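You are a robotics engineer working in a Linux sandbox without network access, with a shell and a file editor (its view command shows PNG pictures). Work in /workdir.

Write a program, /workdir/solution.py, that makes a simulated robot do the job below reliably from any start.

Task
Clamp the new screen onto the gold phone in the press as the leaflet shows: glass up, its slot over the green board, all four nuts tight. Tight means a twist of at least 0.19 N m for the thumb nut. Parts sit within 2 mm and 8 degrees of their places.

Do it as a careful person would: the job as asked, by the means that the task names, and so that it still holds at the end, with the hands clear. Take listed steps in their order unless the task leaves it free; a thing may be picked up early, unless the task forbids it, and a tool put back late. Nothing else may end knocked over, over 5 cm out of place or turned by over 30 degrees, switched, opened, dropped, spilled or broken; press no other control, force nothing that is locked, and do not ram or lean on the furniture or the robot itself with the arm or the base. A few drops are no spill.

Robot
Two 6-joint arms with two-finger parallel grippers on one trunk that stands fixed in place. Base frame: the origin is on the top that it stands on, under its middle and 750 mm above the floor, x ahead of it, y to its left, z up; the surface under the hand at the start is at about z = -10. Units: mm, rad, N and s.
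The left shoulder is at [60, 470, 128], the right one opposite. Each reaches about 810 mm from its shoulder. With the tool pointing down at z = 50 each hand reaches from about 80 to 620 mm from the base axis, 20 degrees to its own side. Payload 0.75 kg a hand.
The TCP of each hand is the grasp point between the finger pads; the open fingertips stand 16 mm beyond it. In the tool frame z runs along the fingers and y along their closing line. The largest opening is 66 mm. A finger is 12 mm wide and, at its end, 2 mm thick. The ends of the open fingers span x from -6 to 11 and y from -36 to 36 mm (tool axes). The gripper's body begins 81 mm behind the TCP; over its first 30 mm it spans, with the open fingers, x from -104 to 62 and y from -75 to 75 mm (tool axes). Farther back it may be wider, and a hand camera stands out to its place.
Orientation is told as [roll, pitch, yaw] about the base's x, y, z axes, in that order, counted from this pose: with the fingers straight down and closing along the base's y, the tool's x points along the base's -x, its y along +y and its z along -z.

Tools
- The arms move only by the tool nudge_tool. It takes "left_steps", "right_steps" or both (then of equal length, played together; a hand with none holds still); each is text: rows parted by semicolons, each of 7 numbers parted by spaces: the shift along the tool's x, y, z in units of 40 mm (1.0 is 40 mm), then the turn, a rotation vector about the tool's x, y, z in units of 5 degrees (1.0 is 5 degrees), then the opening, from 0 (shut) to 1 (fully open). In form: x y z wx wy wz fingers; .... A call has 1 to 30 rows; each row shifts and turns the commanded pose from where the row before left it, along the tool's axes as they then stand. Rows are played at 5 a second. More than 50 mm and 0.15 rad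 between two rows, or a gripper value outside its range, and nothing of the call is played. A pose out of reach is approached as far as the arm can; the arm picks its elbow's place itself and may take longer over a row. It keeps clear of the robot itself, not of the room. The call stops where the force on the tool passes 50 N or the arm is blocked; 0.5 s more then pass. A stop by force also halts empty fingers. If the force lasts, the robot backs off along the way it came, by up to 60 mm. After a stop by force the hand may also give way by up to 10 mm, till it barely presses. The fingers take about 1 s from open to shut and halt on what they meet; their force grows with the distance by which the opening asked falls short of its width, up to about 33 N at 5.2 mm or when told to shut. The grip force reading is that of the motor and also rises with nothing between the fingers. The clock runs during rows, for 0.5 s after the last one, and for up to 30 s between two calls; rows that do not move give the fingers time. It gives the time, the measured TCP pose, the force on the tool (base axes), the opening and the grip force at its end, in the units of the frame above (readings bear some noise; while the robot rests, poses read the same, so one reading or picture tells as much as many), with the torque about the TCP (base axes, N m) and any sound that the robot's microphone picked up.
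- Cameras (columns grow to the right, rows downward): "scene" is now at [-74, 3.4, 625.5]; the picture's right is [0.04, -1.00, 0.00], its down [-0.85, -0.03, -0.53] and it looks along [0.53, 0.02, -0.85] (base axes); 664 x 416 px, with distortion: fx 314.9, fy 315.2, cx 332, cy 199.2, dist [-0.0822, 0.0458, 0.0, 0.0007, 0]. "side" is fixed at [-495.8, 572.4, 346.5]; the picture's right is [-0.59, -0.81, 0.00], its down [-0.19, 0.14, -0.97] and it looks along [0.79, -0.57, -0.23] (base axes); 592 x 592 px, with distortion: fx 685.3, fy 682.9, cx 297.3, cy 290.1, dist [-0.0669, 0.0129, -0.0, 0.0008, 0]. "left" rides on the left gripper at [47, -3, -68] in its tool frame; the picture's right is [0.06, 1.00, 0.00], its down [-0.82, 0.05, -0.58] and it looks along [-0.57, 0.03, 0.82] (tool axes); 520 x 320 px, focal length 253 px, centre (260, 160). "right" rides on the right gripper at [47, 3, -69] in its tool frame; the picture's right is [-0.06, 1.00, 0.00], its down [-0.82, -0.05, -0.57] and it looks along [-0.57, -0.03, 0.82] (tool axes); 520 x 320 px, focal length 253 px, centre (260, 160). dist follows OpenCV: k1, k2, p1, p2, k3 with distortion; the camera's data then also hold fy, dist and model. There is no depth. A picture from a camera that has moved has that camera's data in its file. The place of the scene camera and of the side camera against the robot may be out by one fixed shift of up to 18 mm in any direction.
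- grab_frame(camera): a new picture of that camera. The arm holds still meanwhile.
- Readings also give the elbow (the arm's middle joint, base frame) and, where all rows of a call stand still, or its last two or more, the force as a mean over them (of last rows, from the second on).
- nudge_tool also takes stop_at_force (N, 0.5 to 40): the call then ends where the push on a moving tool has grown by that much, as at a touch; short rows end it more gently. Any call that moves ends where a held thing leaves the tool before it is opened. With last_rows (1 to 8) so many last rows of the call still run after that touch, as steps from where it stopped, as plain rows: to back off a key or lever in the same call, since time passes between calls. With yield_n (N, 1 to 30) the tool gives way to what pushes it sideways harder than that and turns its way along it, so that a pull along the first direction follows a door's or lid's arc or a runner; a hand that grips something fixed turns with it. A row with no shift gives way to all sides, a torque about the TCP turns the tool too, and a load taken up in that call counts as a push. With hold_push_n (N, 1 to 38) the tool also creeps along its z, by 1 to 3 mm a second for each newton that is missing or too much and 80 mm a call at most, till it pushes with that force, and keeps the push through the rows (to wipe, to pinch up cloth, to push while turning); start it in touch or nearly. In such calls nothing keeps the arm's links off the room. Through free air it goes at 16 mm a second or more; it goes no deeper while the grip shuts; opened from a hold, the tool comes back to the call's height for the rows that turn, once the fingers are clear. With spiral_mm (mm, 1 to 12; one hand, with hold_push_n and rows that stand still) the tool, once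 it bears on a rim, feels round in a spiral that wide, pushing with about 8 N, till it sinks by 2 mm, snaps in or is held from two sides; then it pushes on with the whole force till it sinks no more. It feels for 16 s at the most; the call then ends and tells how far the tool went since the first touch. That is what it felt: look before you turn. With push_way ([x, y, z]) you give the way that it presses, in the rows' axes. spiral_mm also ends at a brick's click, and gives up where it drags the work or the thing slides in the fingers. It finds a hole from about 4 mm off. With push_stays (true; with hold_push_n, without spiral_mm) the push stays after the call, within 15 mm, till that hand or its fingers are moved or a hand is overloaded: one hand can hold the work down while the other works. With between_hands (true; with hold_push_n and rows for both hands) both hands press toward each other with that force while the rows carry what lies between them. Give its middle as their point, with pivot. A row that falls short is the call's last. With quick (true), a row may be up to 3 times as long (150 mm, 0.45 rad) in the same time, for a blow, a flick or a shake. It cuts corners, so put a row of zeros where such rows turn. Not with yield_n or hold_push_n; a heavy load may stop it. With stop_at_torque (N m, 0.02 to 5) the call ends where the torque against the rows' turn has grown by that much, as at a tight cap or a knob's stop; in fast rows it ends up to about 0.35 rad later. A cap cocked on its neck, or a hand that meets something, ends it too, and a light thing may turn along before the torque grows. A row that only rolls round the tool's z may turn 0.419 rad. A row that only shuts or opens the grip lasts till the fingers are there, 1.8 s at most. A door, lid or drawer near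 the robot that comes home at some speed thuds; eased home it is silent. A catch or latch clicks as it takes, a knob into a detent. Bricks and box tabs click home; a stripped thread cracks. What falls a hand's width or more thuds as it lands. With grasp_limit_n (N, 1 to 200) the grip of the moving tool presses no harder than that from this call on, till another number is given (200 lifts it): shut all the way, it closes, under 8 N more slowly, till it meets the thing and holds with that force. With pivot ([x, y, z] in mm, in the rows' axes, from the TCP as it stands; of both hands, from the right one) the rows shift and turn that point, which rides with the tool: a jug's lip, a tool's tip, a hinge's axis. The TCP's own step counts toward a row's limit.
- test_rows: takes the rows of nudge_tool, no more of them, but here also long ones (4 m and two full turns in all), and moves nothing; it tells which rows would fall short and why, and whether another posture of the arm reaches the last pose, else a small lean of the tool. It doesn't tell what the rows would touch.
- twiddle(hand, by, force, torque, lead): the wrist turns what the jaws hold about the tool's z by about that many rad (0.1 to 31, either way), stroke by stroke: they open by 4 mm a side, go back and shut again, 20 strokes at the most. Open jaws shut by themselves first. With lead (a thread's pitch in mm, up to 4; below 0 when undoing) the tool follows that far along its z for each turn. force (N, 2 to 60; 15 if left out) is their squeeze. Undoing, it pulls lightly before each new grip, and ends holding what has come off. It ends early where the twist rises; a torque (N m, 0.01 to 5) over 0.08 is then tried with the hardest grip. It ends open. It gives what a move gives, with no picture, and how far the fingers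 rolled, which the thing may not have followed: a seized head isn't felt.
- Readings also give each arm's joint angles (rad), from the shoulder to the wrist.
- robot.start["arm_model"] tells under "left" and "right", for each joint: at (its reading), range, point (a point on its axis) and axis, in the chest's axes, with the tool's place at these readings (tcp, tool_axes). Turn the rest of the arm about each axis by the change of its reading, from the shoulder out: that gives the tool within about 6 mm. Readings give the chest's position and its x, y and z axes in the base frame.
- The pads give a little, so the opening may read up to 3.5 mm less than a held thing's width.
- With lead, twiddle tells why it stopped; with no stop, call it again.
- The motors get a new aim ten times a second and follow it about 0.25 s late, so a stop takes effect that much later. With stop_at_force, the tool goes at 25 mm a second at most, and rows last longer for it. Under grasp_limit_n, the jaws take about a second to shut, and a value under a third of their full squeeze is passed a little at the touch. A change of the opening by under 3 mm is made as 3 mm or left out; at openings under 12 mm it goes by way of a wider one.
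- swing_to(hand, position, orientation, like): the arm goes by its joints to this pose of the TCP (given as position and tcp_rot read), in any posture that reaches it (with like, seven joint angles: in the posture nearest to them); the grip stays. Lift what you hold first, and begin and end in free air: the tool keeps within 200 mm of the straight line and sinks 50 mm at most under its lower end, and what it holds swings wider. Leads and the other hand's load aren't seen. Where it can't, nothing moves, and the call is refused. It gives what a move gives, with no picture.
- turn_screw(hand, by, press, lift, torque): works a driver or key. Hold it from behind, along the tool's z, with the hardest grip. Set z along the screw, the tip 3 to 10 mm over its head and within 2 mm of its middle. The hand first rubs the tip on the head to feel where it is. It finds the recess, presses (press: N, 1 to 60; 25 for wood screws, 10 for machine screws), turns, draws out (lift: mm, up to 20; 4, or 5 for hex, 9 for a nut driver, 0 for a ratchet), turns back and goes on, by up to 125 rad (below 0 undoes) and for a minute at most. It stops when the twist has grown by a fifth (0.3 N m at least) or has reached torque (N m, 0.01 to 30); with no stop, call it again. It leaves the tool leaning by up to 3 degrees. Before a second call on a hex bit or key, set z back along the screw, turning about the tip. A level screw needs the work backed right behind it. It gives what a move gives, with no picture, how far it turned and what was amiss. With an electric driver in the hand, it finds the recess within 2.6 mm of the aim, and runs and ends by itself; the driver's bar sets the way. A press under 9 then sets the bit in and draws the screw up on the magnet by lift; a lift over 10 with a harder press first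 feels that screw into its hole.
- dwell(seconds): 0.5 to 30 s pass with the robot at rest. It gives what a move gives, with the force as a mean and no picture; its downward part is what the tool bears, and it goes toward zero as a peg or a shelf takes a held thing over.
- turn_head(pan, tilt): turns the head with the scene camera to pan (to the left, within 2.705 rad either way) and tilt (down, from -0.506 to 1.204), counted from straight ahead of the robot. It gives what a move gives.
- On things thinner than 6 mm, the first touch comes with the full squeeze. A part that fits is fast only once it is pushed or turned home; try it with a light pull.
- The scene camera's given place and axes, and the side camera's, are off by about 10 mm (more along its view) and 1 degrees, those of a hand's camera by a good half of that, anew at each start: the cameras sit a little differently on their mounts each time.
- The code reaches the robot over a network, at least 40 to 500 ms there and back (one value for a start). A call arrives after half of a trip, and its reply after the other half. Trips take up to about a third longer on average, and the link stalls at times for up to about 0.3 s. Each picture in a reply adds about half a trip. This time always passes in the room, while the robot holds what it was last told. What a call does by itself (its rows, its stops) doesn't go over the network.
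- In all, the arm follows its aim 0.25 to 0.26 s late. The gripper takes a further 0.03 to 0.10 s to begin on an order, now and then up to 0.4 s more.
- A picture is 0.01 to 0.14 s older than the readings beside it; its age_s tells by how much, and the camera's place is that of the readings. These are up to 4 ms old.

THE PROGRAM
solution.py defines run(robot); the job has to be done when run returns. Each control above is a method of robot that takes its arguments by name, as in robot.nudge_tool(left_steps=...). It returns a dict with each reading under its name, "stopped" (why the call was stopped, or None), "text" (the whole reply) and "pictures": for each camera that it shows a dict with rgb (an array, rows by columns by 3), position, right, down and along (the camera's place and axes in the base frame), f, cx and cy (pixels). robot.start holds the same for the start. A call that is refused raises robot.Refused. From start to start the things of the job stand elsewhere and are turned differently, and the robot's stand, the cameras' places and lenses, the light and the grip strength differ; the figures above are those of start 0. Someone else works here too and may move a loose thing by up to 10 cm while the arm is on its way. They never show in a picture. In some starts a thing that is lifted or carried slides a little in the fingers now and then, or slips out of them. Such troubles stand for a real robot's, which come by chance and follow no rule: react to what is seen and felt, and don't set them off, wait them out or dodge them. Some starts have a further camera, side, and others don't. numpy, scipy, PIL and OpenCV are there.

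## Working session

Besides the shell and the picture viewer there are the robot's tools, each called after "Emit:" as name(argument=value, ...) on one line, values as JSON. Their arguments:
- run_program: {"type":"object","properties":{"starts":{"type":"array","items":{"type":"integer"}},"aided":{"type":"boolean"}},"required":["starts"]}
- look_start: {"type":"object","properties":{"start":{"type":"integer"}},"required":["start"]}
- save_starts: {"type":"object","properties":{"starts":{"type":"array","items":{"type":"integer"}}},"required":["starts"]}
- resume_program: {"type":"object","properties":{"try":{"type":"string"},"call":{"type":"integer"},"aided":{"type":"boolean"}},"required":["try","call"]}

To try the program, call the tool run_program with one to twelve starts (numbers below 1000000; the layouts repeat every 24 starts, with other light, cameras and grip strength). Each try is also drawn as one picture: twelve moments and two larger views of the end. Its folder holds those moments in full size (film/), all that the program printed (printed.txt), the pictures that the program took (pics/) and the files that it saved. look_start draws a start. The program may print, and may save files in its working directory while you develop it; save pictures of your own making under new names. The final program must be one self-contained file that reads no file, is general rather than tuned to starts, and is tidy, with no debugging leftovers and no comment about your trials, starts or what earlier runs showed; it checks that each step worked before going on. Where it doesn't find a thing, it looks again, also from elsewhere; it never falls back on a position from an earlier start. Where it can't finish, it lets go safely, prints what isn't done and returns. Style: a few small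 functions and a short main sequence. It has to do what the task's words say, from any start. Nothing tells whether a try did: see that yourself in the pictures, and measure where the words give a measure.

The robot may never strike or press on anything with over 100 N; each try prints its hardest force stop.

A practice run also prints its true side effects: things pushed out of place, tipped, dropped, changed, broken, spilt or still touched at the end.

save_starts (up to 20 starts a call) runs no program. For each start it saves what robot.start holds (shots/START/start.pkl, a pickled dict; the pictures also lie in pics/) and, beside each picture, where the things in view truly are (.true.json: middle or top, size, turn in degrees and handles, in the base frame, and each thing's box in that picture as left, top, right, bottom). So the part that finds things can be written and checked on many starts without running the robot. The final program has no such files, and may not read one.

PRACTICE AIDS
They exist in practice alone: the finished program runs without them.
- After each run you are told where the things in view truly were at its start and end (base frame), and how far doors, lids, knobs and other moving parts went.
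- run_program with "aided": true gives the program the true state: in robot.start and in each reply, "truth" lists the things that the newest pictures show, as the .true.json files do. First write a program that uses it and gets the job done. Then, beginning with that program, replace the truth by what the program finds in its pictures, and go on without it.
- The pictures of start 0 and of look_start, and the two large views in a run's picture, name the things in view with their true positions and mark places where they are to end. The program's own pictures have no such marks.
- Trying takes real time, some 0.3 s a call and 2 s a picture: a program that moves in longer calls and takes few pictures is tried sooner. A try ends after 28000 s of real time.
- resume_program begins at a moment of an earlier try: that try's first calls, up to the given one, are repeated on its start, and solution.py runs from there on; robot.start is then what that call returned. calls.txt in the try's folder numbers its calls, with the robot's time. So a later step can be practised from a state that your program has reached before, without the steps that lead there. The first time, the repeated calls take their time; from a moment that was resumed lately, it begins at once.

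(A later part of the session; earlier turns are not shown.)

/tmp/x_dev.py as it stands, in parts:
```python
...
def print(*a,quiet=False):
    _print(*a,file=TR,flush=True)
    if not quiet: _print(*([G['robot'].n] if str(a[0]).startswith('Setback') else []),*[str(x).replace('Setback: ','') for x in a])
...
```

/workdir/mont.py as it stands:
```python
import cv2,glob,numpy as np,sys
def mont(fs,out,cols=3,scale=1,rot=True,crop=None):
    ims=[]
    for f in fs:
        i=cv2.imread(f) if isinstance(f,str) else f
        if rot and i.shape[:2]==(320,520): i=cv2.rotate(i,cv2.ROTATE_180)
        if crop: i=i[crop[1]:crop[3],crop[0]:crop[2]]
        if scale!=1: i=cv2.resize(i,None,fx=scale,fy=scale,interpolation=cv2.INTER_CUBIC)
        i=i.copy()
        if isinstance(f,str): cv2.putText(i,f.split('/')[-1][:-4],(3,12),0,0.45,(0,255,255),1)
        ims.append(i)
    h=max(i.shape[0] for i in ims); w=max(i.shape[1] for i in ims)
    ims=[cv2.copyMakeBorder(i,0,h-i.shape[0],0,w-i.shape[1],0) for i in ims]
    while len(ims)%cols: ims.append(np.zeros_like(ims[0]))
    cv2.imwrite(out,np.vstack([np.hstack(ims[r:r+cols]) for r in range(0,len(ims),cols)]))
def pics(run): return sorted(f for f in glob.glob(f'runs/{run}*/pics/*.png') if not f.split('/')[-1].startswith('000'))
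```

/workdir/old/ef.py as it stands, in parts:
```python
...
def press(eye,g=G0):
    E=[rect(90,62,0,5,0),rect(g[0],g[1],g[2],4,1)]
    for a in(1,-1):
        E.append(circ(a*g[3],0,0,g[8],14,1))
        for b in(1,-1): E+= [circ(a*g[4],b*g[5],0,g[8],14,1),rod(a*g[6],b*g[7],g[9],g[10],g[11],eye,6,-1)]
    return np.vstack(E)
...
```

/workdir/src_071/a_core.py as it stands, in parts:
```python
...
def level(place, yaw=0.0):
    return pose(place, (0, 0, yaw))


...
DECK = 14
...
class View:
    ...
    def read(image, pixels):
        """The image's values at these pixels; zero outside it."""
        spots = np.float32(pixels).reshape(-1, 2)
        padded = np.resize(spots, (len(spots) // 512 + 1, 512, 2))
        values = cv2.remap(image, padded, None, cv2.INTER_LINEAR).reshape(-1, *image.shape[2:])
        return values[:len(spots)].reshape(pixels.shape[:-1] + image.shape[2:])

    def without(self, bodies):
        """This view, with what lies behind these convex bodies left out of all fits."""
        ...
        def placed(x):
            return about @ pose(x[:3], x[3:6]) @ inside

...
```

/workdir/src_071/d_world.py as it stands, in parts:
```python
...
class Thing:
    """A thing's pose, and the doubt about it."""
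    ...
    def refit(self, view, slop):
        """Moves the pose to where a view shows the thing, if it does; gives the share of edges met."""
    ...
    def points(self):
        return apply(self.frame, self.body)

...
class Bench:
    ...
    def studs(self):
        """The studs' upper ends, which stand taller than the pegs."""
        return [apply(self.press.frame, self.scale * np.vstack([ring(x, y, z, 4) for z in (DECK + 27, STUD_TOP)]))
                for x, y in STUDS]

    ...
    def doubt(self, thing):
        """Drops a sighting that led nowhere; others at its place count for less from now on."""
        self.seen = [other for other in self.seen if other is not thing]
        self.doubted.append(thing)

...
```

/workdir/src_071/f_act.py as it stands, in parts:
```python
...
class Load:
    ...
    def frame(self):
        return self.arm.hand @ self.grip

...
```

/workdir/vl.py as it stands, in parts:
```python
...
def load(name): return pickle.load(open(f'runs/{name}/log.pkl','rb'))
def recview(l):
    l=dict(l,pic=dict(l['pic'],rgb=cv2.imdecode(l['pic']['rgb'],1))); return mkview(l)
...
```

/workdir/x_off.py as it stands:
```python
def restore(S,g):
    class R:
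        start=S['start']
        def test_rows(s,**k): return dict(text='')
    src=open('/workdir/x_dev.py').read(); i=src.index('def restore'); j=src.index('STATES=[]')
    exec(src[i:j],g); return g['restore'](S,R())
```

```bash
cd /workdir && sed -n 1,330p src/a_core.py
```

```text
"""Clamp a new screen onto a phone in a screw press, in the order of the press's leaflet.

Lengths are in mm and angles in rad. Poses are 4 x 4 matrices. A part's frame lies at the middle of
its underside. A hand's frame lies between the fingertips, with z toward the wrist and x away from
the hand's camera. The kit's measures are nominal; their common scale is measured at each start.
"""
from collections import namedtuple
from contextlib import suppress
from copy import copy
from itertools import islice, product

import cv2
import numpy as np
from numpy import pi
from numpy.linalg import inv, norm
from scipy.linalg import block_diag
from scipy.optimize import least_squares
from scipy.spatial.transform import Rotation


class Trouble(Exception):
    """A step did not work out."""


# ---------------------------------------------------------------- poses

def pose(place=(0, 0, 0), turn=(0, 0, 0)):
    frame = np.eye(4)
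    frame[:3, :3] = cv2.Rodrigues(np.array(turn, float))[0]
    frame[:3, 3] = place
    return frame


def level(place, yaw=0.0):
    return pose(place, (0, 0, yaw))


def from_axes(place, axes):
    return pose(place, Rotation.from_matrix(np.transpose(axes)).as_rotvec())


def twist(frame):
    return np.r_[frame[:3, 3], Rotation.from_matrix(frame[:3, :3]).as_rotvec()]


def apply(frame, points):
    return np.asarray(points) @ frame[:3, :3].T + frame[:3, 3]


def raised(frame, height):
    return pose((0, 0, height)) @ frame


def at_height(frame, height):
    return raised(frame, height - frame[2, 3])


def sized(frame, scale):
    return pose(frame[:3, 3] * (scale - 1)) @ frame


def bearing(vector):
    return np.arctan2(vector[1], vector[0])


def wrapped(angle):
    return (angle + pi) % (2 * pi) - pi


def apart(a, b):
    return norm(a[:2, 3] - b[:2, 3])


def spread(*deviations):
    return np.diag(np.square(deviations))


# ---------------------------------------------------------------- shapes

# Colours weigh a picture's red, green, blue and shine.
DARK = np.array([-1, -1, -1, 0]) / 3
GOLD = np.array([0.5, 0.3, -0.8, 0])
BLUE = np.array([-0.5, -0.2, 0.7, 0])
RED = np.array([0.8, -0.7, -0.1, 0])
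GREEN = np.array([-0.6, 0.8, -0.2, 0])
YELLOW = np.array([0.26, 0.66, -0.68, 0])
SHINE = np.array([0, 0, 0, 0.7])

DECK = 14
HOLES = [(68.5, 0), (50, 36), (50, -36), (-50, 36), (-50, -36), (-68.5, 0)]
STUDS = [(31, 48), (-31, -48), (31, -48), (-31, 48)]
STUD_TOP = 72
SLABS = {"phone": (124, 59, 8), "screen": (123.5, 58.5, 2.4), "pad": (123, 58, 6),
         "plate": (123, 58, 10), "bar": (122, 18, 10), "tray": (120, 74, 14), "cradle": (102, 47, 11),
         "press": (180, 124, DECK)}
ROUNDS = {"peg": [(9, 5.8), (30, 5.8), (36, 3.6)], "washer": [(0, 9.55), (6, 9.55)],
          "nut": [(3.8, 13.3), (12.8, 13.3), (14, 11.5)]}
STACK = {"phone": 2, "screen": 10, "pad": 12.4, "plate": 18.4}
PIN = 2.8
TOPPLED = pose((-20, 0, 6), (0, pi / 2, 0))
SLOPE = pose(turn=(0, -pi / 3, 0))


def block(xs, ys, zs):
    return np.stack(np.meshgrid(xs, ys, zs), -1).reshape(-1, 3)


def ring(x, y, z, radius, count=24):
    turn = np.arange(count) * 2 * pi / count
    return np.c_[x + radius * np.cos(turn), y + radius * np.sin(turn), np.full(count, z)]


def oblong(length, width, z, radius=0.01, x=0.0):
    turn = (np.arange(4)[:, None] + np.linspace(0, 1, 5)).ravel() * pi / 2
    signs = np.repeat([(1, 1), (-1, 1), (-1, -1), (1, -1)], 5, axis=0)
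    corners = signs * (length / 2 - radius, width / 2 - radius) + (x, 0)
    return np.c_[corners + radius * np.c_[np.cos(turn), np.sin(turn)], np.full(20, z)]


def edges(line, colour, count, closed=True):
    """Rows of point, tangent and the colour that the line's left side has more of."""
    line = np.vstack([line, line[:1]]) if closed else np.array(line, float)
    steps = np.diff(line, axis=0)
    ends = np.cumsum(norm(steps, axis=1))
    along = (np.arange(count) + 0.5) / count * ends[-1]
    index = np.searchsorted(ends, along)
    tangents = steps[index] / norm(steps[index], axis=1, keepdims=True)
    points = line[index + 1] - tangents * (ends[index] - along)[:, None]
    return np.c_[points, tangents, np.tile(colour, (count, 1))]


def silhouette(points, eye):
    """The points that bound a convex body, anticlockwise as the eye sees them."""
    back = (eye - points.mean(0)) / norm(eye - points.mean(0))
    across = np.cross((0.1, 1, 0.2), back)
    rays = (points - eye) / ((eye - points) @ back)[:, None]
    plane = np.c_[rays @ across, rays @ np.cross(back, across)]
    return points[cv2.convexHull(np.float32(plane * 1000), returnPoints=False).ravel()]


def hidden(spots, points, eye):
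    """Which of these spots the eye sees within the bounds of a convex body, or close beside them."""
    rays = silhouette(points, eye) - eye
    outward = np.cross(rays, np.roll(rays, -1, axis=0))
    return ((spots - eye) @ outward.T < 2 * norm(outward, axis=1)).all(1)


def body(kind):
    if kind == "toppled peg":
        return apply(TOPPLED, np.vstack([body("peg"), ring(0, 0, 0, PIN)]))
    if kind == "leaflet":
        return apply(SLOPE, block((5, 220), (-216, 216), 0))
    if kind in ROUNDS:
        return np.vstack([ring(0, 0, z, radius) for z, radius in ROUNDS[kind]])
    length, width, height = SLABS[kind]
    return np.vstack([oblong(length, width, z, 8 if 50 < width < 60 else 1) for z in (0, height)])


def tilted(shape, lean):
    """A shape that is put at this pose within its own frame."""
    def leaning(eye):
        rows = shape(apply(inv(lean), eye))
        return np.c_[apply(lean, rows[:, :3]), rows[:, 3:6] @ lean[:3, :3].T, rows[:, 6:]]
    return leaning


def press_edges(eye):
    rim = edges(oblong(180, 124, DECK), BLUE, 120)
    rim[np.cross(eye - rim[:, :3], rim[:, 3:6])[:, 2] > 0, 6:] -= 0.7 * DARK
    found = [rim, edges(oblong(116, 52, DECK + 2), DARK, 60)]
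    found += [edges(ring(x, y, DECK, 2.95), DARK, 10) for x, y in HOLES]
    for x, y in STUDS:
        side = np.cross((0, 0, 1), eye - (x, y, 0))
        side *= 4.05 / norm(side)
        low, high = np.array([x, y, DECK + 35]), np.array([x, y, DECK + 47])
        found += [edges([low + side, high + side], -DARK, 5, False),
                  edges([high - side, low - side], -DARK, 5, False)]
    return found


def peg_edges(eye, colour):
    pin = edges(silhouette(np.vstack([ring(0, 0, z, PIN) for z in (0.5, 9)]), eye), colour, 20)
    points = pin[:, :3]
    crossing = points + (eye - points) * (9 - points[:, 2:]) / np.maximum(eye[2] - points[:, 2:], 1e-6)
    return [edges(silhouette(body("peg"), eye), colour, 48),
            pin[(points[:, 2] < 8) & (norm(crossing[:, :2], axis=1) > 6.5)]]


def outline(kind, eye):
    """The edges of a thing that an eye in its frame sees."""
    if kind == "press":
        return np.vstack(press_edges(eye))
    if kind == "peg":
        return np.vstack(peg_edges(eye, GOLD))
    if kind == "toppled peg":
        return tilted(lambda inner: np.vstack(peg_edges(inner, SHINE)), TOPPLED)(eye)
    if kind == "leaflet":
        line = apply(SLOPE, [(150, 216, 0), (0, 216, 0), (0, -216, 0), (150, -216, 0)])
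        return edges(line, BLUE - DARK, 70, False)
    if kind == "corner":
        return edges([(-450, 0, 0), (0, 0, 0), (0, 300, 0)], GOLD, 80, False)
    top = body(kind)[:, 2].max()
    face = body(kind)[body(kind)[:, 2] == top]
    if kind == "washer":
        shaded = norm(eye) < 180  # under the hand, its face is no brighter than its side
        rim = (silhouette(body(kind), eye), YELLOW) if shaded else (ring(0, 0, top, 9.9), GOLD - DARK)
        found = [edges(*rim, 48), edges(ring(0, 0, top, 4.3), DARK, 16)]
    elif kind == "nut":
        found = [edges(silhouette(body(kind), eye), DARK + BLUE, 48), edges(ring(0, 0, top, 4.25), DARK, 12)]
    elif kind == "phone":
        found = [edges(oblong(118, 54, top, 6), 0.6 * DARK + BLUE, 60),
                 edges(oblong(67.5, 40.2, top, 1, -11.6), DARK, 32),
                 edges(oblong(22.7, 43.5, top, x=43.2), GREEN, 32)]
    elif kind == "screen":
        found = [edges(face, BLUE - DARK, 60), edges(oblong(92, 51.5, top), DARK, 60),
                 edges(oblong(2.6, 19, top, 1.2, 53.8), DARK, 14)]
    elif kind == "bar":
        found = [edges(silhouette(body(kind), eye), RED, 70)]
        found += [edges(ring(x, 0, top, 4.1), DARK, 12) for x in (-48, 48)]
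    elif kind == "tray":
        found = [edges(face, -DARK, 50)]
        found += [edges(ring(x, y, top, 3.5), DARK, 6) for x in (-42, 0, 42) for y in (-21, 21)]
    elif kind == "pad":
        found = [edges(silhouette(body(kind), eye), BLUE, 90)]
    else:
        found = [edges(face, BLUE - 0.4 * DARK, 90)]
    return np.vstack(found)


def finger_corners(width, side, up):
    """A finger's section, up from its tip: near outer, near inner, far inner and far outer corner."""
    near, far = -8.25 - 0.2 * up, 1.7 + 0.362 * up
    inner, outer = side * (width / 2 + 0.1 * up), side * (width / 2 + 1.65 + 0.436 * up)
    return np.array([(near, outer, up), (near, inner, up), (far, inner, up), (far, outer, up)])


def finger_edges(width):
    found = []
    for side in (1, -1):
        tip, root = finger_corners(width, side, 0), finger_corners(width, side, 36)
        for line, count in (([root[0], tip[0]], 24), (tip[1:3], 10), ([tip[2], root[2]], 24)):
            found.append(edges(line[::side], DARK, count, False))
    return np.vstack(found)


# ---------------------------------------------------------------- pictures

EDGE_BIAS = 0.25


class View:
    """A picture with the pose of its camera. Its shine is what is golder or brighter than the ground around."""

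    def __init__(self, picture, camera, fingers=()):
        rgb = cv2.GaussianBlur(np.float32(picture["rgb"]), (0, 0), 0.7)
        self.camera = camera
        self.focal = np.array([picture["f"], picture.get("fy", picture["f"])])
        self.centre = np.array([picture["cx"], picture["cy"]]) - 0.5
        self.lens = picture.get("dist", (0, 0))
        self.free = np.pad(np.ones_like(rgb[4:, 4:, 0]), 2)
        self.free = self.without(fingers).free
        ground = np.uint8(np.where(self.free[..., None], rgb, np.median(rgb[self.free > 0], axis=0)))
        ground = cv2.medianBlur(ground, min(int(50 * self.focal[0] / abs(self.eye[2])), 150) | 1)
        excess = np.log((rgb + 12) / (ground + 12.0))
        shine = np.tanh(2.5 * np.maximum(excess @ np.c_[GOLD, -DARK][:3], 0).sum(-1))
        shine = cv2.morphologyEx(shine, cv2.MORPH_CLOSE, np.ones((3, 3)))
        self.image = np.float32(np.dstack([rgb + 12, 100 * np.exp(shine)]))
        self.log = np.log(self.image)

    @property
    def eye(self):
        return self.camera[:3, 3]

    def pixels(self, points):
        local = apply(inv(self.camera), points)
        flat = local[..., :2] / np.maximum(local[..., 2:], 1)
        square = np.minimum((flat ** 2).sum(-1, keepdims=True), 2)
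        return flat * (1 + self.lens[0] * square + self.lens[1] * square ** 2) * self.focal + self.centre

    @staticmethod
    def read(image, pixels):
        """The image's values at these pixels; zero outside it."""
        spots = np.float32(pixels).reshape(-1, 2)
        padded = np.resize(spots, (len(spots) // 512 + 1, 512, 2))
        values = cv2.remap(image, padded, None, cv2.INTER_LINEAR).reshape(-1, *image.shape[2:])
        return values[:len(spots)].reshape(pixels.shape[:-1] + image.shape[2:])

    def without(self, bodies):
        """This view, with what lies behind these convex bodies left out of all fits."""
        view = copy(self)
        view.free = self.free.copy()
        for points in bodies:
            hull = cv2.convexHull(np.int32(np.clip(self.pixels(points), -9999, 9999)))
            cv2.fillConvexPoly(view.free, hull, 0)
            cv2.polylines(view.free, [hull], True, 0, 7)
        return view

    def edge_gaps(self, spots, normals, colours, reach):
        """How far along each normal an edge lies, which spots are in view and which have an edge."""
        steps = np.arange(-reach - 1, reach + 1.1, 0.5)
        strip = self.read(self.image, spots[:, None] + steps[:, None] * normals[:, None])
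        slope = (strip[:, :-2] - strip[:, 2:]) / (strip.mean(1, keepdims=True) + 1)
        strength, steps = np.einsum("nsc,nc->ns", slope, colours), steps[1:-1]
        low, mid, high = strength[:, :-2], strength[:, 1:-1], strength[:, 2:]
        peaks = mid * (mid >= low) * (mid >= high) * np.exp(-0.5 * (steps[1:-1] / reach) ** 2)
        best = np.arange(len(spots)), peaks.argmax(1)
        shift = (low - high)[best] / np.minimum((low - 2 * mid + high)[best], -1e-9) / 4
        gaps = steps[1:-1][best[1]] + np.clip(shift, -0.5, 0.5)
        seen = self.read(self.free, spots) > 0.99
        return gaps, seen, seen & (peaks[best] > 0.02)

    def fit(self, shape, guess, doubt, slop, about=None):
        """The pose near the guess at which a shape's edges meet the picture's.

        doubt is the guess's covariance as a twist in its own frame, or in the frame `about`; slop is
        how far its edges may lie from their places. Also gives the share of the edges in view that
        are met, and the doubt that is left.
        """
        about = guess if about is None else about
        inside, prior, state = inv(about) @ guess, block_diag(inv(doubt), EDGE_BIAS ** -2), np.zeros(7)
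        widest = max(slop * self.focal[0] / norm(self.eye - guess[:3, 3]), 2.5)

        def placed(x):
            return about @ pose(x[:3], x[3:6]) @ inside

        for reach in [*np.geomspace(widest, 2, 2 + int(2.5 * np.log(widest / 2))), 2]:
            rows = shape(apply(inv(placed(state)), self.eye))
            spots = self.pixels(apply(placed(state), rows[:, :3]))
            along = self.pixels(apply(placed(state), rows[:, :3] + 0.1 * rows[:, 3:6])) - spots
            normals = along[:, ::-1] * (-1, 1) / (norm(along, axis=1, keepdims=True) + 1e-9)
```

```bash
cd /workdir && rm -f v/a.png; cat vl.py x_off.py; python vm.py 2 1.5 071_start155:719,722,731,746; sed -n 330,613p src/a_core.py
```

```text
# python vl.py RUN_START n0 n1 [cols] [k]: views of a log with their fits
from t_load import *
import sys
def load(name): return pickle.load(open(f'runs/{name}/log.pkl','rb'))
def recview(l):
    l=dict(l,pic=dict(l['pic'],rgb=cv2.imdecode(l['pic']['rgb'],1))); return mkview(l)
def show(l,scale,k=1):
    v=recview(l); o=draw(v,[(scaled(kind,scale),F,(0,255,0) if q else (0,0,255)) for kind,F,q in l['fits']],k)
    o=cv2.rotate(o,cv2.ROTATE_180); cv2.putText(o,'%d %s %s'%(l['n'],l['by'],' '.join('%s%.2f'%(f[0][:3],f[2] or 0) for f in l['fits'])),(3,14),0,.5,(0,255,255),1); return o
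if __name__=='__main__':
    D=load(sys.argv[1]); a=sys.argv[2:]
    sel=[int(x) for x in a[0].split(',')] if ',' in a[0] or '-' not in a[0] else range(int(a[0].split('-')[0]),int(a[0].split('-')[1])+1)
    k=float(a[2]) if len(a)>2 else 1
    mont([show(l,D['scale'],k) for l in D['log'] if l['n'] in sel],'v/a.png',int(a[1]) if len(a)>1 else 3,rot=False)
def restore(S,g):
    class R:
        start=S['start']
        def test_rows(s,**k): return dict(text='')
    src=open('/workdir/x_dev.py').read(); i=src.index('def restore'); j=src.index('STATES=[]')
    exec(src[i:j],g); return g['restore'](S,R())
            normals = along[:, ::-1] * (-1, 1) / (norm(along, axis=1, keepdims=True) + 1e-9)
            gaps, seen, found = self.edge_gaps(spots + state[6] * normals, normals, rows[:, 6:], reach)
            moved = [self.pixels(apply(placed(state + step), rows[:, :3])) for step in np.eye(7)[:6] * 1e-4]
            slopes = np.c_[((moved - spots) * normals).sum(-1).T * 1e4, np.ones(len(rows))]
            step = np.zeros(7)
            for _ in range(8):
                weights = found / (1 + ((gaps - slopes @ step) * 4 / reach) ** 2)
                weights *= 4 * min(1, 30 / (weights.sum() + 1))
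                left = inv(slopes.T * weights @ slopes + prior)
                step = left @ (slopes.T * weights @ gaps - prior @ state)
            state += step
        met = found & (abs(gaps - slopes @ step) < 0.9)
        return placed(state), met.sum() / max(seen.sum(), 10, 0.1 * len(rows)), left[:6, :6]

    def match(self, shape, eye, places, yaws, gap):
        """Scores a shape, seen from this eye, at many level poses by the contrast across its edges."""
        rows = shape(eye)
        inward = np.cross(eye - rows[:, :3], rows[:, 3:6])
        inward *= gap / norm(inward, axis=1, keepdims=True)
        pairs = np.array([rows[:, :3] + inward, rows[:, :3] - inward])
        scores, chosen = np.zeros(len(places)), np.arange(len(places))
        for stride in (5, 1):
            x, y, z = np.moveaxis(pairs[:, ::stride], -1, 0)
            for part in np.array_split(chosen, len(chosen) // 4000 + 1):
                cos, sin = np.cos(yaws[part, None, None]), np.sin(yaws[part, None, None])
                turned = np.stack([cos * x - sin * y, sin * x + cos * y, z + 0 * cos], -1)
                spots = self.pixels(turned + places[part, None, None])
                values, seen = self.read(self.log, spots), self.read(self.free, spots).min(1) > 0.99
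                contrast = np.tanh(((values[:, 0] - values[:, 1]) * rows[::stride, 6:]).sum(-1) / 0.2)
                scores[part] = (contrast * seen).sum(1) / np.maximum(seen.sum(1), 0.7 * x.shape[1])
            chosen = np.argsort(-scores)[:1500] if stride > 1 else chosen[np.argsort(-scores[chosen])]
        return [(level(places[index], yaws[index]), scores[index]) for index in chosen]


# ---------------------------------------------------------------- arms

TIPS = pose((0, 0, 16), (0, pi, 0))
FULL_OPENING = 66
WRIST = (0, 0, 216)
PADS = np.array([-2.5, 0, 0])
SPAN = 599
GRIPPER = np.vstack([block((-62, -46, -31), (-21, -7, 7, 21), (68, 97)),
                     block((-32, 0, 32), np.linspace(-75, 75, 11), (97, 130)),
                     block((55, 80, 104), (-30, 0, 30), (108, 150))]
                    + [ring(0, 0, z, 48, 10) for z in (170, 220, 260)])


def finger_bodies(width):
    for side in (1, -1):
        corners = [finger_corners(width, side, up) for up in (0, 45)]
        yield np.vstack(corners + [corners[1] + (-8, 0, 5)])
        yield block((-22, 16), side * (width / 2 + np.array([8, 34])), (56, 85))


def camera_of(picture):
    return from_axes(picture["position"], [picture[axis] for axis in ("right", "down", "along")])


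class Arm:
    """An arm with the errors of its joints' zeros and of its camera's mount taken out."""

    def __init__(self, robot, name):
        model, used = robot.start["arm_model"][name], [0, 1, 3, 4, 5, 6]
        chest = np.array(robot.start["chest position"])
        self.robot, self.name, self.side = robot, name, 1 if name == "left" else -1
        self.zero, self.axes = np.array(model["at"])[used], np.array(model["axis"])[used]
        self.axes /= norm(self.axes, axis=1, keepdims=True)
        self.pivots = np.array(model["point"])[used] + chest
        self.home = from_axes(model["tcp"] + chest, model["tool_axes"]) @ TIPS
        self.limits = np.array(model["range"])[used]
        self.offsets, self.lead, self.opening = np.zeros(6), np.zeros(6), FULL_OPENING
        self.note(robot.start)
        self.mount = inv(self.hand) @ camera_of(robot.start["pictures"][name])
        self.told_mount, self.snaps = self.mount, 1

    def forward(self, joints):
        """The hand's pose at these joint angles, and its Jacobian."""
        frame, axes, pivots = np.eye(4), [], []
        for axis, pivot, angle in zip(self.axes, self.pivots, joints - self.zero):
            axes.append(frame[:3, :3] @ axis)
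            pivots.append(apply(frame, pivot))
            frame = frame @ pose(pivot, axis * angle) @ pose(-pivot)
        frame = frame @ self.home
        return frame, np.c_[np.cross(axes, frame[:3, 3] - pivots), axes].T

    def solve(self, target, joints):
        for _ in range(60):
            frame, jacobian = self.forward(joints)
            step = np.linalg.solve(jacobian, np.r_[(target - frame)[:3, 3], twist(target @ inv(frame))[3:]])
            joints = joints + step / max(1, abs(step).max() / 0.3)
            if abs(step).max() < 1e-5:
                return joints
        raise Trouble("a pose is out of the %s arm's reach" % self.name)

    def note(self, reply):
        place, angles = reply[self.name + "_position"], reply[self.name + "_tcp_rot"]
        tool = pose(place, Rotation.from_euler("xyz", angles).as_rotvec()) @ pose(turn=(0, pi, 0))
        self.joints = self.solve(tool @ TIPS, np.delete(reply[self.name + "_joint angles"], 2))
        self.width, self.stopped, self.verdicts = reply[self.name + "_width"], reply.get("stopped"), {}
        self.support, self.held_off = reply[self.name + "_wrist_force"][2], "robot's body" in reply.get("text", "")
        *self.tipping, self.torque = reply[self.name + "_wrist_torque"]

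    @property
    def hand(self):
        return self.forward(self.joints + self.offsets)[0]

    @property
    def roll(self):
        return self.side * self.joints[5]

    def outward(self, frame):
        """The way from the shoulder to the wrist with the hand at this pose."""
        return apply(frame, WRIST) - self.pivots[1]

    def within_reach(self, frame):
        """This pose, drawn in as far as the arm needs, or pushed out till the elbow is clear of the wall."""
        way, radii = self.outward(frame), np.arange(160, 400, 5)
        heading = way[:2] / norm(way[:2])
        lean = np.arctan2(way[2], radii) + np.arccos(np.minimum(np.hypot(way[2], radii) / SPAN, 1)) + 0.28
        nearest = radii[np.argmax(50 * abs(heading[0]) - 320 * np.cos(lean) * heading[1] < 125)]
        radius = np.clip(norm(way[:2]), nearest, np.sqrt(max(SPAN ** 2 - way[2] ** 2, 0)))
        return pose((*heading * radius - way[:2], 0)) @ frame

    def posture(self, frame):
        """The motor angles that put the hand at this pose."""
        joints = self.solve(frame, np.array([bearing(self.outward(frame)), 0.4, 1.4, 0, 1.4, 0]))
        if wrapped(joints[4]) < 0:
            joints = self.solve(frame, joints * (1, 1, 1, 1, -1, 1) + (0, 0, 0, pi, 0, pi))
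        return wrapped(joints - self.offsets)

    def reaches(self, frame):
        """Whether the arm can hold this pose clear of its joints' limits and of a straight wrist."""
        if apart(self.within_reach(frame), frame) > 2:
            return False
        try:
            joints = self.posture(frame)
        except Trouble:
            return False
        inside = (self.limits[:, 0] + 0.07 < joints) & (joints < self.limits[:, 1] - 0.07)
        return inside.all() and joints[2] > 0.3 and abs(joints[3]) < 1.7 and joints[4] > 0.4

    def allowed(self, over, frame, margin):
        """Whether the robot lets the arm come down to a pose near its body, and stray this far from it."""
        key = (margin, *np.round(twist(frame) / np.repeat([1, 0.02], 3)))
        if key not in self.verdicts:
            self.verdicts[key] = False
            strays = [self.within_reach(pose(place) @ frame) for place in ring(0, 0, -2 - margin / 2, margin, 4)]
            with suppress(Trouble):
                path = [*np.linspace(self.joints + self.lead, self.posture(over), 6), *map(self.posture, strays)]
                reply = self.robot.test_rows(**self.steps((*self.row(a, b), 1) for a, b in zip(path, path[1:])))
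                short_rows, _, reason = reply["text"].partition("(")
                self.verdicts[key] = "robot's body" not in reason or set(short_rows).isdisjoint("56789")
        return self.verdicts[key]

    def sight_line(self, frame):
        """Points on the way from the camera to the fingertips, with the hand at this pose."""
        return apply(frame, np.linspace(self.mount[:3, 3], PADS - (0, 0, 8), 25)[:18])

    def viewpoint(self, point, height, back, swing=0.0):
        """A pose that shows a point between the fingers, from about this far above and back from it."""
        place = apply(level(point, bearing(point - self.pivots[1]) + swing), (-back, 0, height))
        for _ in range(4):
            way = point - place
            pitch = 0.4 - np.arctan2(norm(way[:2]), height)
            frame = self.within_reach(level(place, bearing(way)) @ pose(turn=(0, pitch, 0)))
            place = frame[:3, 3]
        return frame

    def slack(self):
        """How far each joint's command has to lead it before friction lets it move."""
        stretch = (norm(self.outward(self.hand)[:2]) / 575) ** 2
        return np.array([3.5, 6 + 9 * stretch, 5 + 4 * stretch, 1.5, 1.5, 4]) / 1000

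    def route(self, joints, target, pace):
        """Motor angles along a straight line, bent round the shoulder; the wrist rolls within its range."""
        start, goal = self.forward(joints + self.offsets)[0], self.posture(target)
        roll = goal[5] - joints[5]
        end = self.forward(np.r_[goal[:5], joints[5]] + self.offsets)[0]
        shift, turn = (end - start)[:3, 3], twist(inv(start) @ end)[3:]
        count = int(np.ceil(1.25 * max(norm(shift) / pace, (norm(turn) + abs(roll)) / 0.125) + 1e-9))
        path, joints = [], joints + self.offsets
        for share in np.arange(1, count + 1) / count:
            share -= np.sin(2 * pi * share) / (8 * pi)
            frame = pose(shift * share) @ start @ pose(turn=turn * share)
            safe = self.within_reach(frame)
            joints = self.solve(safe if apart(safe, frame) > 10 else frame, joints)
            path.append(joints - self.offsets + np.eye(6)[5] * roll * share)
        return path

    def row(self, start, end):
        """The step between two sets of motor angles, in nudge_tool's units."""
        tools = [self.forward(joints)[0] @ inv(TIPS) for joints in (start, end)]
        return twist(inv(tools[0]) @ tools[1]) / np.repeat([40, np.radians(5)], 3)

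    def steps(self, rows):
        return {self.name + "_steps": "; ".join(" ".join("%.5f" % value for value in row) for row in rows)}

    def send(self, rows, aim, options):
        self.note(self.robot.nudge_tool(**self.steps(rows), **options))
        self.lead = np.zeros(6) if self.stopped else aim - self.joints

    def play(self, aims, **options):
        """Leads the joints' commands through these angles, from the present command on."""
        path = [self.joints + self.lead]
        for aim in aims:
            shift, turn = norm(self.row(path[-1], aim).reshape(2, 3), axis=1)
            path += list(np.linspace(path[-1], aim, 2 + int(max(shift / 1.2, turn / 1.65)))[1:])
        for start in range(0, len(path) - 1, 30):
            part = path[start:start + 31]
            rows = [(*self.row(a, b), self.opening / FULL_OPENING) for a, b in zip(part, part[1:])]
            self.send(rows, part[-1], options)
            if self.stopped:
                break

    def push(self, *targets, pace=35, **options):
        """Moves along straight lines, on which the hand may meet something."""
        slack, path, lead, aims = self.slack(), [self.joints], self.lead, []
        for target in targets:
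            path += self.route(path[-1], target, pace)
            path += path[-1:] * 2
        for start, end in zip(path, path[1:]):
            lead = np.clip(lead + 8 * (end - start), -slack, slack)
            aims += [end + lead] if aims else [start + lead, end + lead]
        self.play(aims + aims[-1:], **options)
        return lead

    def move(self, *targets, pace=35):
        """Moves through free air, where nothing but friction keeps the joints from their commands."""
        self.lead = self.push(*targets, pace=pace)
        if self.stopped:
            raise Trouble("the %s arm was stopped: %s" % (self.name, self.stopped))

    def travel(self, target, height):
        """Goes to a pose, crossing the table no lower than this height."""
        low = [frame for frame in (self.hand, target) if frame[2, 3] < height - 5]
        self.move(*(self.within_reach(at_height(frame, height)) for frame in low), target)

    def trim(self, point, shift):
        """Shifts a point of the hand's frame sideways, by the wrist alone."""
        frame, jacobian = self.forward(self.joints + self.offsets)
        lever = frame[:3, :3] @ point
        slopes = (jacobian[:3] + np.cross(jacobian[3:].T, lever).T)[:2, 3:5]
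        lead = self.lead
        self.play([self.joints + lead + np.r_[0, 0, 0, np.linalg.solve(slopes, shift), 0]] * 3)
        self.lead = lead
        self.snap()

    def swivel(self, point, angle):
        """Turns the hand clockwise about a point of its frame."""
        aim = self.joints + self.lead
        self.play([self.solve(self.forward(aim)[0] @ level(point, -angle) @ pose(-point), aim)])

    def ease(self):
        """Takes the push out of the joints' commands."""
        self.play([self.joints])

    def bear(self, force, **options):
        """Pushes down; a little backward too, or else slanting fingers would slide ahead."""
        way = inv(self.hand @ inv(TIPS))[:3, :3] @ (*self.hand[:2, 2] / 2, -1)
        self.play([self.joints + self.lead] * 8, hold_push_n=force, push_way=(way / norm(way)).tolist(), **options)

    def grip(self, opening, **options):
        self.opening = min(opening, FULL_OPENING)
        self.play([self.joints + self.lead] * 2, **options)

    def turn(self, angle):
        """Rolls the wrist clockwise."""
        count = int(abs(angle) / 0.415) + 1
        row = (0, 0, 0, 0, 0, np.degrees(angle / count) / 5, self.opening / FULL_OPENING)
        self.send([row] * count, self.joints + self.lead - np.eye(6)[5] * self.side * angle, {})

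    def snap(self):
        """A picture from the hand; its camera's place also gives the finest reading of the joints."""
        picture = self.robot.grab_frame(camera=self.name)["pictures"][self.name]
        self.snaps += 1
        drift = twist(inv(self.forward(self.joints)[0] @ self.told_mount) @ camera_of(picture)) / self.snaps
        self.told_mount = self.told_mount @ pose(drift[:3], drift[3:])
        self.joints = self.solve(camera_of(picture) @ inv(self.told_mount), self.joints)
        return picture

    def look(self):
        picture = self.snap()
        fingers = [apply(self.hand, points) for points in finger_bodies(self.width)]
        return View(picture, self.hand @ self.mount, fingers)
```

View /workdir/v/a.png

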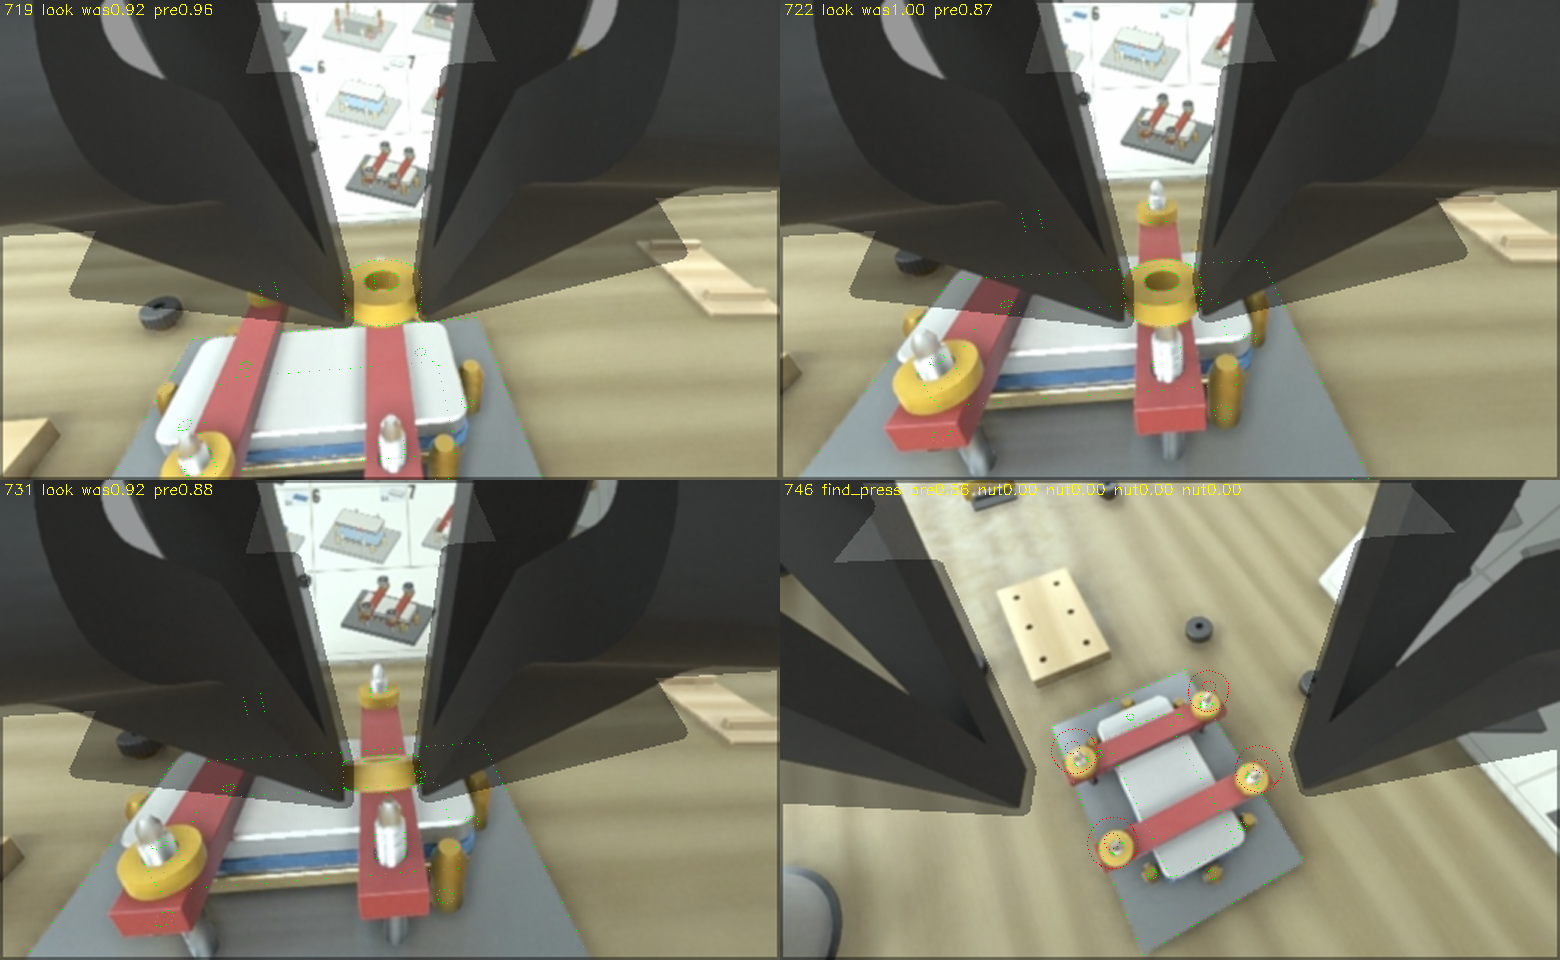

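```bash
cd /workdir && cat t_load.py | head -30; cat > t130.py <<'E'
# plate offset in the press frame over time
from vl import *
import x_off,glob,re
from multiprocessing import Pool
def go(r):
    D=load(r); T=open(f'runs/{r}/trace.txt').read(); n0=int(re.findall(r'(\d+) CONFIRM plate',T)[-1]); out=[]
    for i,S in enumerate(D['states']):
        if S['n']<n0: continue
        B=x_off.restore(S,globals()); l=[l for l in D['log'] if l['n']<=S['n']][-1]
        v=recview(l).without([t.points() for t in B.placed() if t.kind in('bar','nut','washer')]+B.studs())
        seat=level((0,0,(DECK+18.4)*B.scale)); t=Thing('plate',B.scale,B.press.frame@seat); t.doubt[2,2]=.1; q=t.refit(v,4)
        e=(inv(B.press.frame@seat)@t.frame)[:2,3]; nz=[s[2,3]/B.scale-DECK for k,s in B.fitted if k=='nut']
        out.append('%s%.1f,%.1f'%('' if len(nz)==4 and len(B.fitted)==20 and min(nz)<52.9 else '[%d]'%len(B.fitted),*e) if q else '-')
    return r[9:]+' s%.2f '%D['scale']+' '.join(out)
if __name__=='__main__':
    for o in Pool(2).map(go,[r[5:] for r in sorted(glob.glob('runs/%s_start*'%sys.argv[1]))]): print(o)
E
time python t130.py 071
```

```text
import glob
exec(''.join(open(f).read() for f in sorted(glob.glob('/workdir/src/*.py'))))
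import pickle,time
from mont import mont
np.set_printoptions(suppress=True,precision=2,linewidth=170)
def draw(view,items,k=2,crop=None):
    o=cv2.resize(np.uint8(np.clip((view.image[...,:3]-12)/255,0,1)**.75*255*(.6+.4*view.free[...,None]))[...,::-1],None,fx=k,fy=k,interpolation=cv2.INTER_CUBIC)
    for it in items:
        shape,T=it[:2]; col=it[2] if len(it)>2 else (0,255,0)
        for p in view.pixels(apply(T,shape(apply(inv(T),view.eye))[:,:3])):
            if abs(p).max()<5000: cv2.circle(o,(int((p[0]+.5)*k),int((p[1]+.5)*k)),1 if k>2 else 0,col,-1)
    return o
import json
def loadpic(f):
    j=json.load(open(f[:-4]+'.json')); j['rgb']=cv2.imread(f)[...,::-1]; return j
def mkview(l):
    return View(l['pic'],l['hand']@l['mount'],[apply(l['hand'],p) for p in finger_bodies(l['width'])])
def rect(v,F,w,h,k=3,grid=20):
    X,Y=np.meshgrid(np.arange(-w,w,1/k),np.arange(h,-h,-1/k))
    im=np.uint8(np.clip(v.read(v.image[...,:3].copy(),v.pixels(apply(F,np.stack([X,Y,0*X],-1))))-12,0,255))[...,::-1].copy()
    for x in range(-(w//grid)*grid,w,grid):
        for y in range(-(h//grid)*grid,h,grid): cv2.circle(im,(int((x+w)*k),int((h-y)*k)),1+(x==0 and y==0),(255,0,0),-1)
    return im
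148 s1.04 [10]-1.1,0.0 [11]-0.9,-0.0 [12]-0.8,0.0 [13]-0.7,-0.2 [14]-0.8,0.0 [15]-0.3,0.9 [16]-0.2,-0.2 [17]1.5,-0.1 [18]0.0,-0.6 [19]-0.3,-0.1 [20]-0.7,-0.5 -0.1,-0.5 -0.4,-0.9 -0.3,-0.5 -0.8,-0.5 -0.9,0.9 1.2,1.5 0.1,0.4 0.2,0.4 0.5,0.1 1.6,1.2 0.1,0.8 0.8,0.8 0.5,-0.3
150 s0.95 [10]-0.8,-0.5 [11]3.1,-0.4 [12]3.1,-0.5 [13]3.1,-0.4 [14]2.9,-0.4 [15]2.8,0.2 [16]2.4,0.4 [17]2.9,0.3 [18]2.6,0.4 [19]2.6,0.2 [20]2.6,0.1 2.3,0.1 1.5,0.1 1.5,-0.0 1.8,0.4 1.8,0.1 0.8,0.0 -1.3,0.4 -0.8,0.2 -0.9,0.3 -0.8,0.6 -0.9,0.5 -1.2,0.3 -1.3,-0.1 -1.0,-0.2 -1.2,-0.0 -1.1,0.2
153 s1.08 [10]-1.5,0.5 [11]-0.8,0.6 [12]0.3,-1.2 [13]-0.7,-0.4 [14]-0.4,-0.7 [15]-1.6,2.6 - [17]-1.4,1.8 [18]-1.2,1.6 [19]-1.3,1.5 [20]-0.7,2.1 -0.8,1.0 -0.4,1.0 -0.6,1.1 -0.8,1.2 -1.1,1.3 -0.0,1.4 0.0,1.6 0.1,1.7 0.5,1.8 0.4,2.3 0.1,2.2 0.5,2.0 0.3,1.7 0.4,1.9 0.4,2.1
154 s0.95 [10]-1.4,-0.3 [11]-1.1,-0.1 [11]-0.8,-0.2 [12]-1.8,-0.7 [13]-0.7,-1.5 [14]-0.4,-1.0 [15]-0.4,-1.8 [16]-1.3,-1.0 [17]-0.9,-0.6 [18]-1.1,-0.1 [19]2.1,-0.2 [20]-1.2,-0.6 -1.4,-0.6 0.7,-0.4 1.0,-1.4 -1.3,-0.8 -1.0,-0.9 0.6,-1.5 0.6,-0.8 -1.6,-0.9 0.5,-0.9 -1.3,-1.5 -1.3,-1.3 -1.1,-1.1 0.7,-0.5 -1.3,-0.7 -0.9,-1.6 0.9,-2.0
155 s0.98 [10]0.8,0.1 [11]0.7,-0.1 [12]1.1,-0.1 [13]0.4,-1.0 [14]-0.4,-0.2 [15]0.1,0.2 [15]-0.4,0.5 [15]-0.3,0.5 [15]-0.3,0.5 [15]-0.3,0.5 [15]-0.4,0.4 [15]-0.3,0.5 [15]-0.3,0.4 [15]-0.4,0.5 [15]-0.3,0.5 [15]-0.3,0.5 [15]-0.4,0.5
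157 s1.02 [10]0.6,-0.5 [11]0.5,-0.3 [12]0.9,-0.7 [13]0.5,-1.0 [14]0.6,-0.3 [15]0.3,-0.1 [16]0.5,-0.9 [17]2.1,0.4 [18]0.5,-0.4 [19]0.3,-0.2 [20]1.3,0.8 0.9,0.0 1.7,0.7 0.5,0.5 0.7,0.1 0.7,0.1 0.6,0.5 0.9,0.3 1.7,-0.3 0.8,0.2 0.5,0.3 0.6,0.0 0.5,0.3 0.8,0.2 0.8,-0.1 1.0,0.2 0.5,0.4 0.8,0.0 0.5,0.3 1.2,0.2 0.8,0.2 0.9,1.0 0.6,1.3 1.1,0.2 0.8,1.1 1.1,0.8 0.8,-0.0 0.8,0.0 0.7,0.8 0.8,-0.3 1.0,0.4 0.9,-0.3
159 s1.07 [10]-0.6,0.6 [11]-0.8,0.8 [12]-0.7,0.1 [13]-0.9,0.9 [14]-0.4,0.9 [15]-1.0,-0.1 [16]-0.9,-0.8 [17]-0.8,-0.3 [18]-0.2,-0.8 [19]-0.2,-0.4 [20]-0.4,-0.5 -0.2,-0.0 -0.5,-0.5 -0.6,-0.3 -0.4,-0.3 -0.3,-0.3 -0.5,-0.5 -0.7,-0.7 -0.4,-0.4 -0.8,-0.8 -0.6,-0.5 -0.6,-0.6 -0.6,-0.7 -0.7,-0.9 -0.7,-0.6 -0.8,-0.6 -0.8,-0.7 -0.9,-0.7 -0.8,-0.4 -0.8,-0.5 -0.4,0.0 -0.7,0.5 -1.0,0.5 -1.0,0.5 -0.9,-0.2 -1.1,-0.3 -1.0,-0.3 -1.0,0.4
161 s1.06 [10]-0.0,0.6 [11]0.3,0.7 [12]-0.3,0.3 [13]-0.5,-0.4 [14]-0.3,0.6 [15]-0.6,0.6 [16]-0.8,-0.9 [17]-0.6,-0.8 [18]-0.6,-0.7 [19]-0.7,-0.7 [20]-0.4,-0.4 -1.2,-0.5 -0.6,-0.2 -0.6,-0.8 -0.9,-0.6 -0.7,-0.5 -0.3,-0.8 -0.1,-0.1 -1.2,-0.1 -0.6,0.2 -0.5,-0.7 -0.8,-0.4 -1.0,0.1 -0.5,0.3 -0.4,-0.5
162 s0.96 [10]-0.4,-0.1 [11]-0.4,-0.5 [12]0.1,-0.7 [13]-0.4,0.2 [14]-1.0,-0.8 [15]-0.6,-0.3 [16]-1.0,-0.6 [17]-0.8,-0.4 [18]-1.3,-1.1 [19]-0.7,-1.2 [20]-0.8,-0.4 -1.0,-1.0 -1.0,-1.1 -0.8,-1.0 -1.2,-0.9 -1.7,-1.0 -2.4,-0.3 -2.3,-0.6 -2.9,-0.1 -2.7,-0.3 -2.8,-0.3 -2.8,0.1 -2.6,-0.6 -2.6,-0.7 -2.4,-0.0 -2.6,-0.8 -2.7,-0.8
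163 s0.93 [10]-0.1,0.9 [11]0.2,0.8 [12]0.1,0.8 [13]0.2,0.9 [14]-0.3,1.2 [15]-0.6,0.1 [16]0.2,-0.6 [17]-0.1,-0.5 [18]1.6,0.1 [19]1.6,0.5 [20]0.9,0.3 0.7,0.1 0.7,0.1 0.5,0.1 0.6,0.0 0.7,0.1 0.6,0.1 0.7,0.3 0.7,0.4 0.7,0.3 0.5,0.0 0.8,0.1 0.4,0.1 0.8,0.2 1.4,-0.0 1.6,0.2 1.6,0.5 1.9,-0.2 1.5,0.2 1.7,0.2 2.0,0.0 2.1,-0.2 1.8,0.4 1.8,-0.2 1.9,0.2
165 s1.02 [10]-0.9,0.6 [11]-0.9,0.7 [12]-0.8,0.7 [13]-1.3,-0.5 [14]-1.1,0.2 [15]-1.4,-0.7 [16]-0.8,0.7 [17]-1.4,0.4 [18]-0.6,0.5 [19]-0.7,0.4 [20]-0.7,0.5 -0.7,0.6 -0.7,0.0 -0.8,0.2 -1.1,0.3 -0.9,0.3 -0.8,0.2 -0.7,-0.0 -0.5,0.5 -0.5,0.5 -0.9,0.9 -1.4,0.8 -1.1,0.3 -0.3,-0.0 -0.9,0.7 -1.4,0.6 -1.2,0.4 0.2,-0.4
166 s1.07 [10]-1.2,-0.2 [10]-0.8,-0.2 [11]-0.9,-0.5 [12]-0.9,-0.7 [13]-1.0,-0.3 [14]-0.9,-0.1 [15]0.1,-1.6 [16]-0.0,-1.6 [17]0.8,0.7 [18]-0.1,0.6 [19]-0.2,0.4 [20]-1.1,0.4 0.4,0.9 -0.3,0.9 0.1,0.5 -0.0,0.8 -0.0,0.6 0.1,0.5 -0.5,0.8 0.3,0.9 0.0,0.5 0.1,0.5 -0.6,0.7 0.2,0.9 0.7,0.1 2.3,-0.5 1.5,-0.1 2.9,0.2 2.3,0.0 2.1,0.5 1.8,0.8 2.8,0.2 1.7,0.8 2.1,0.4
real	0m6.870s
user	0m12.502s
sys	0m0.334s
```

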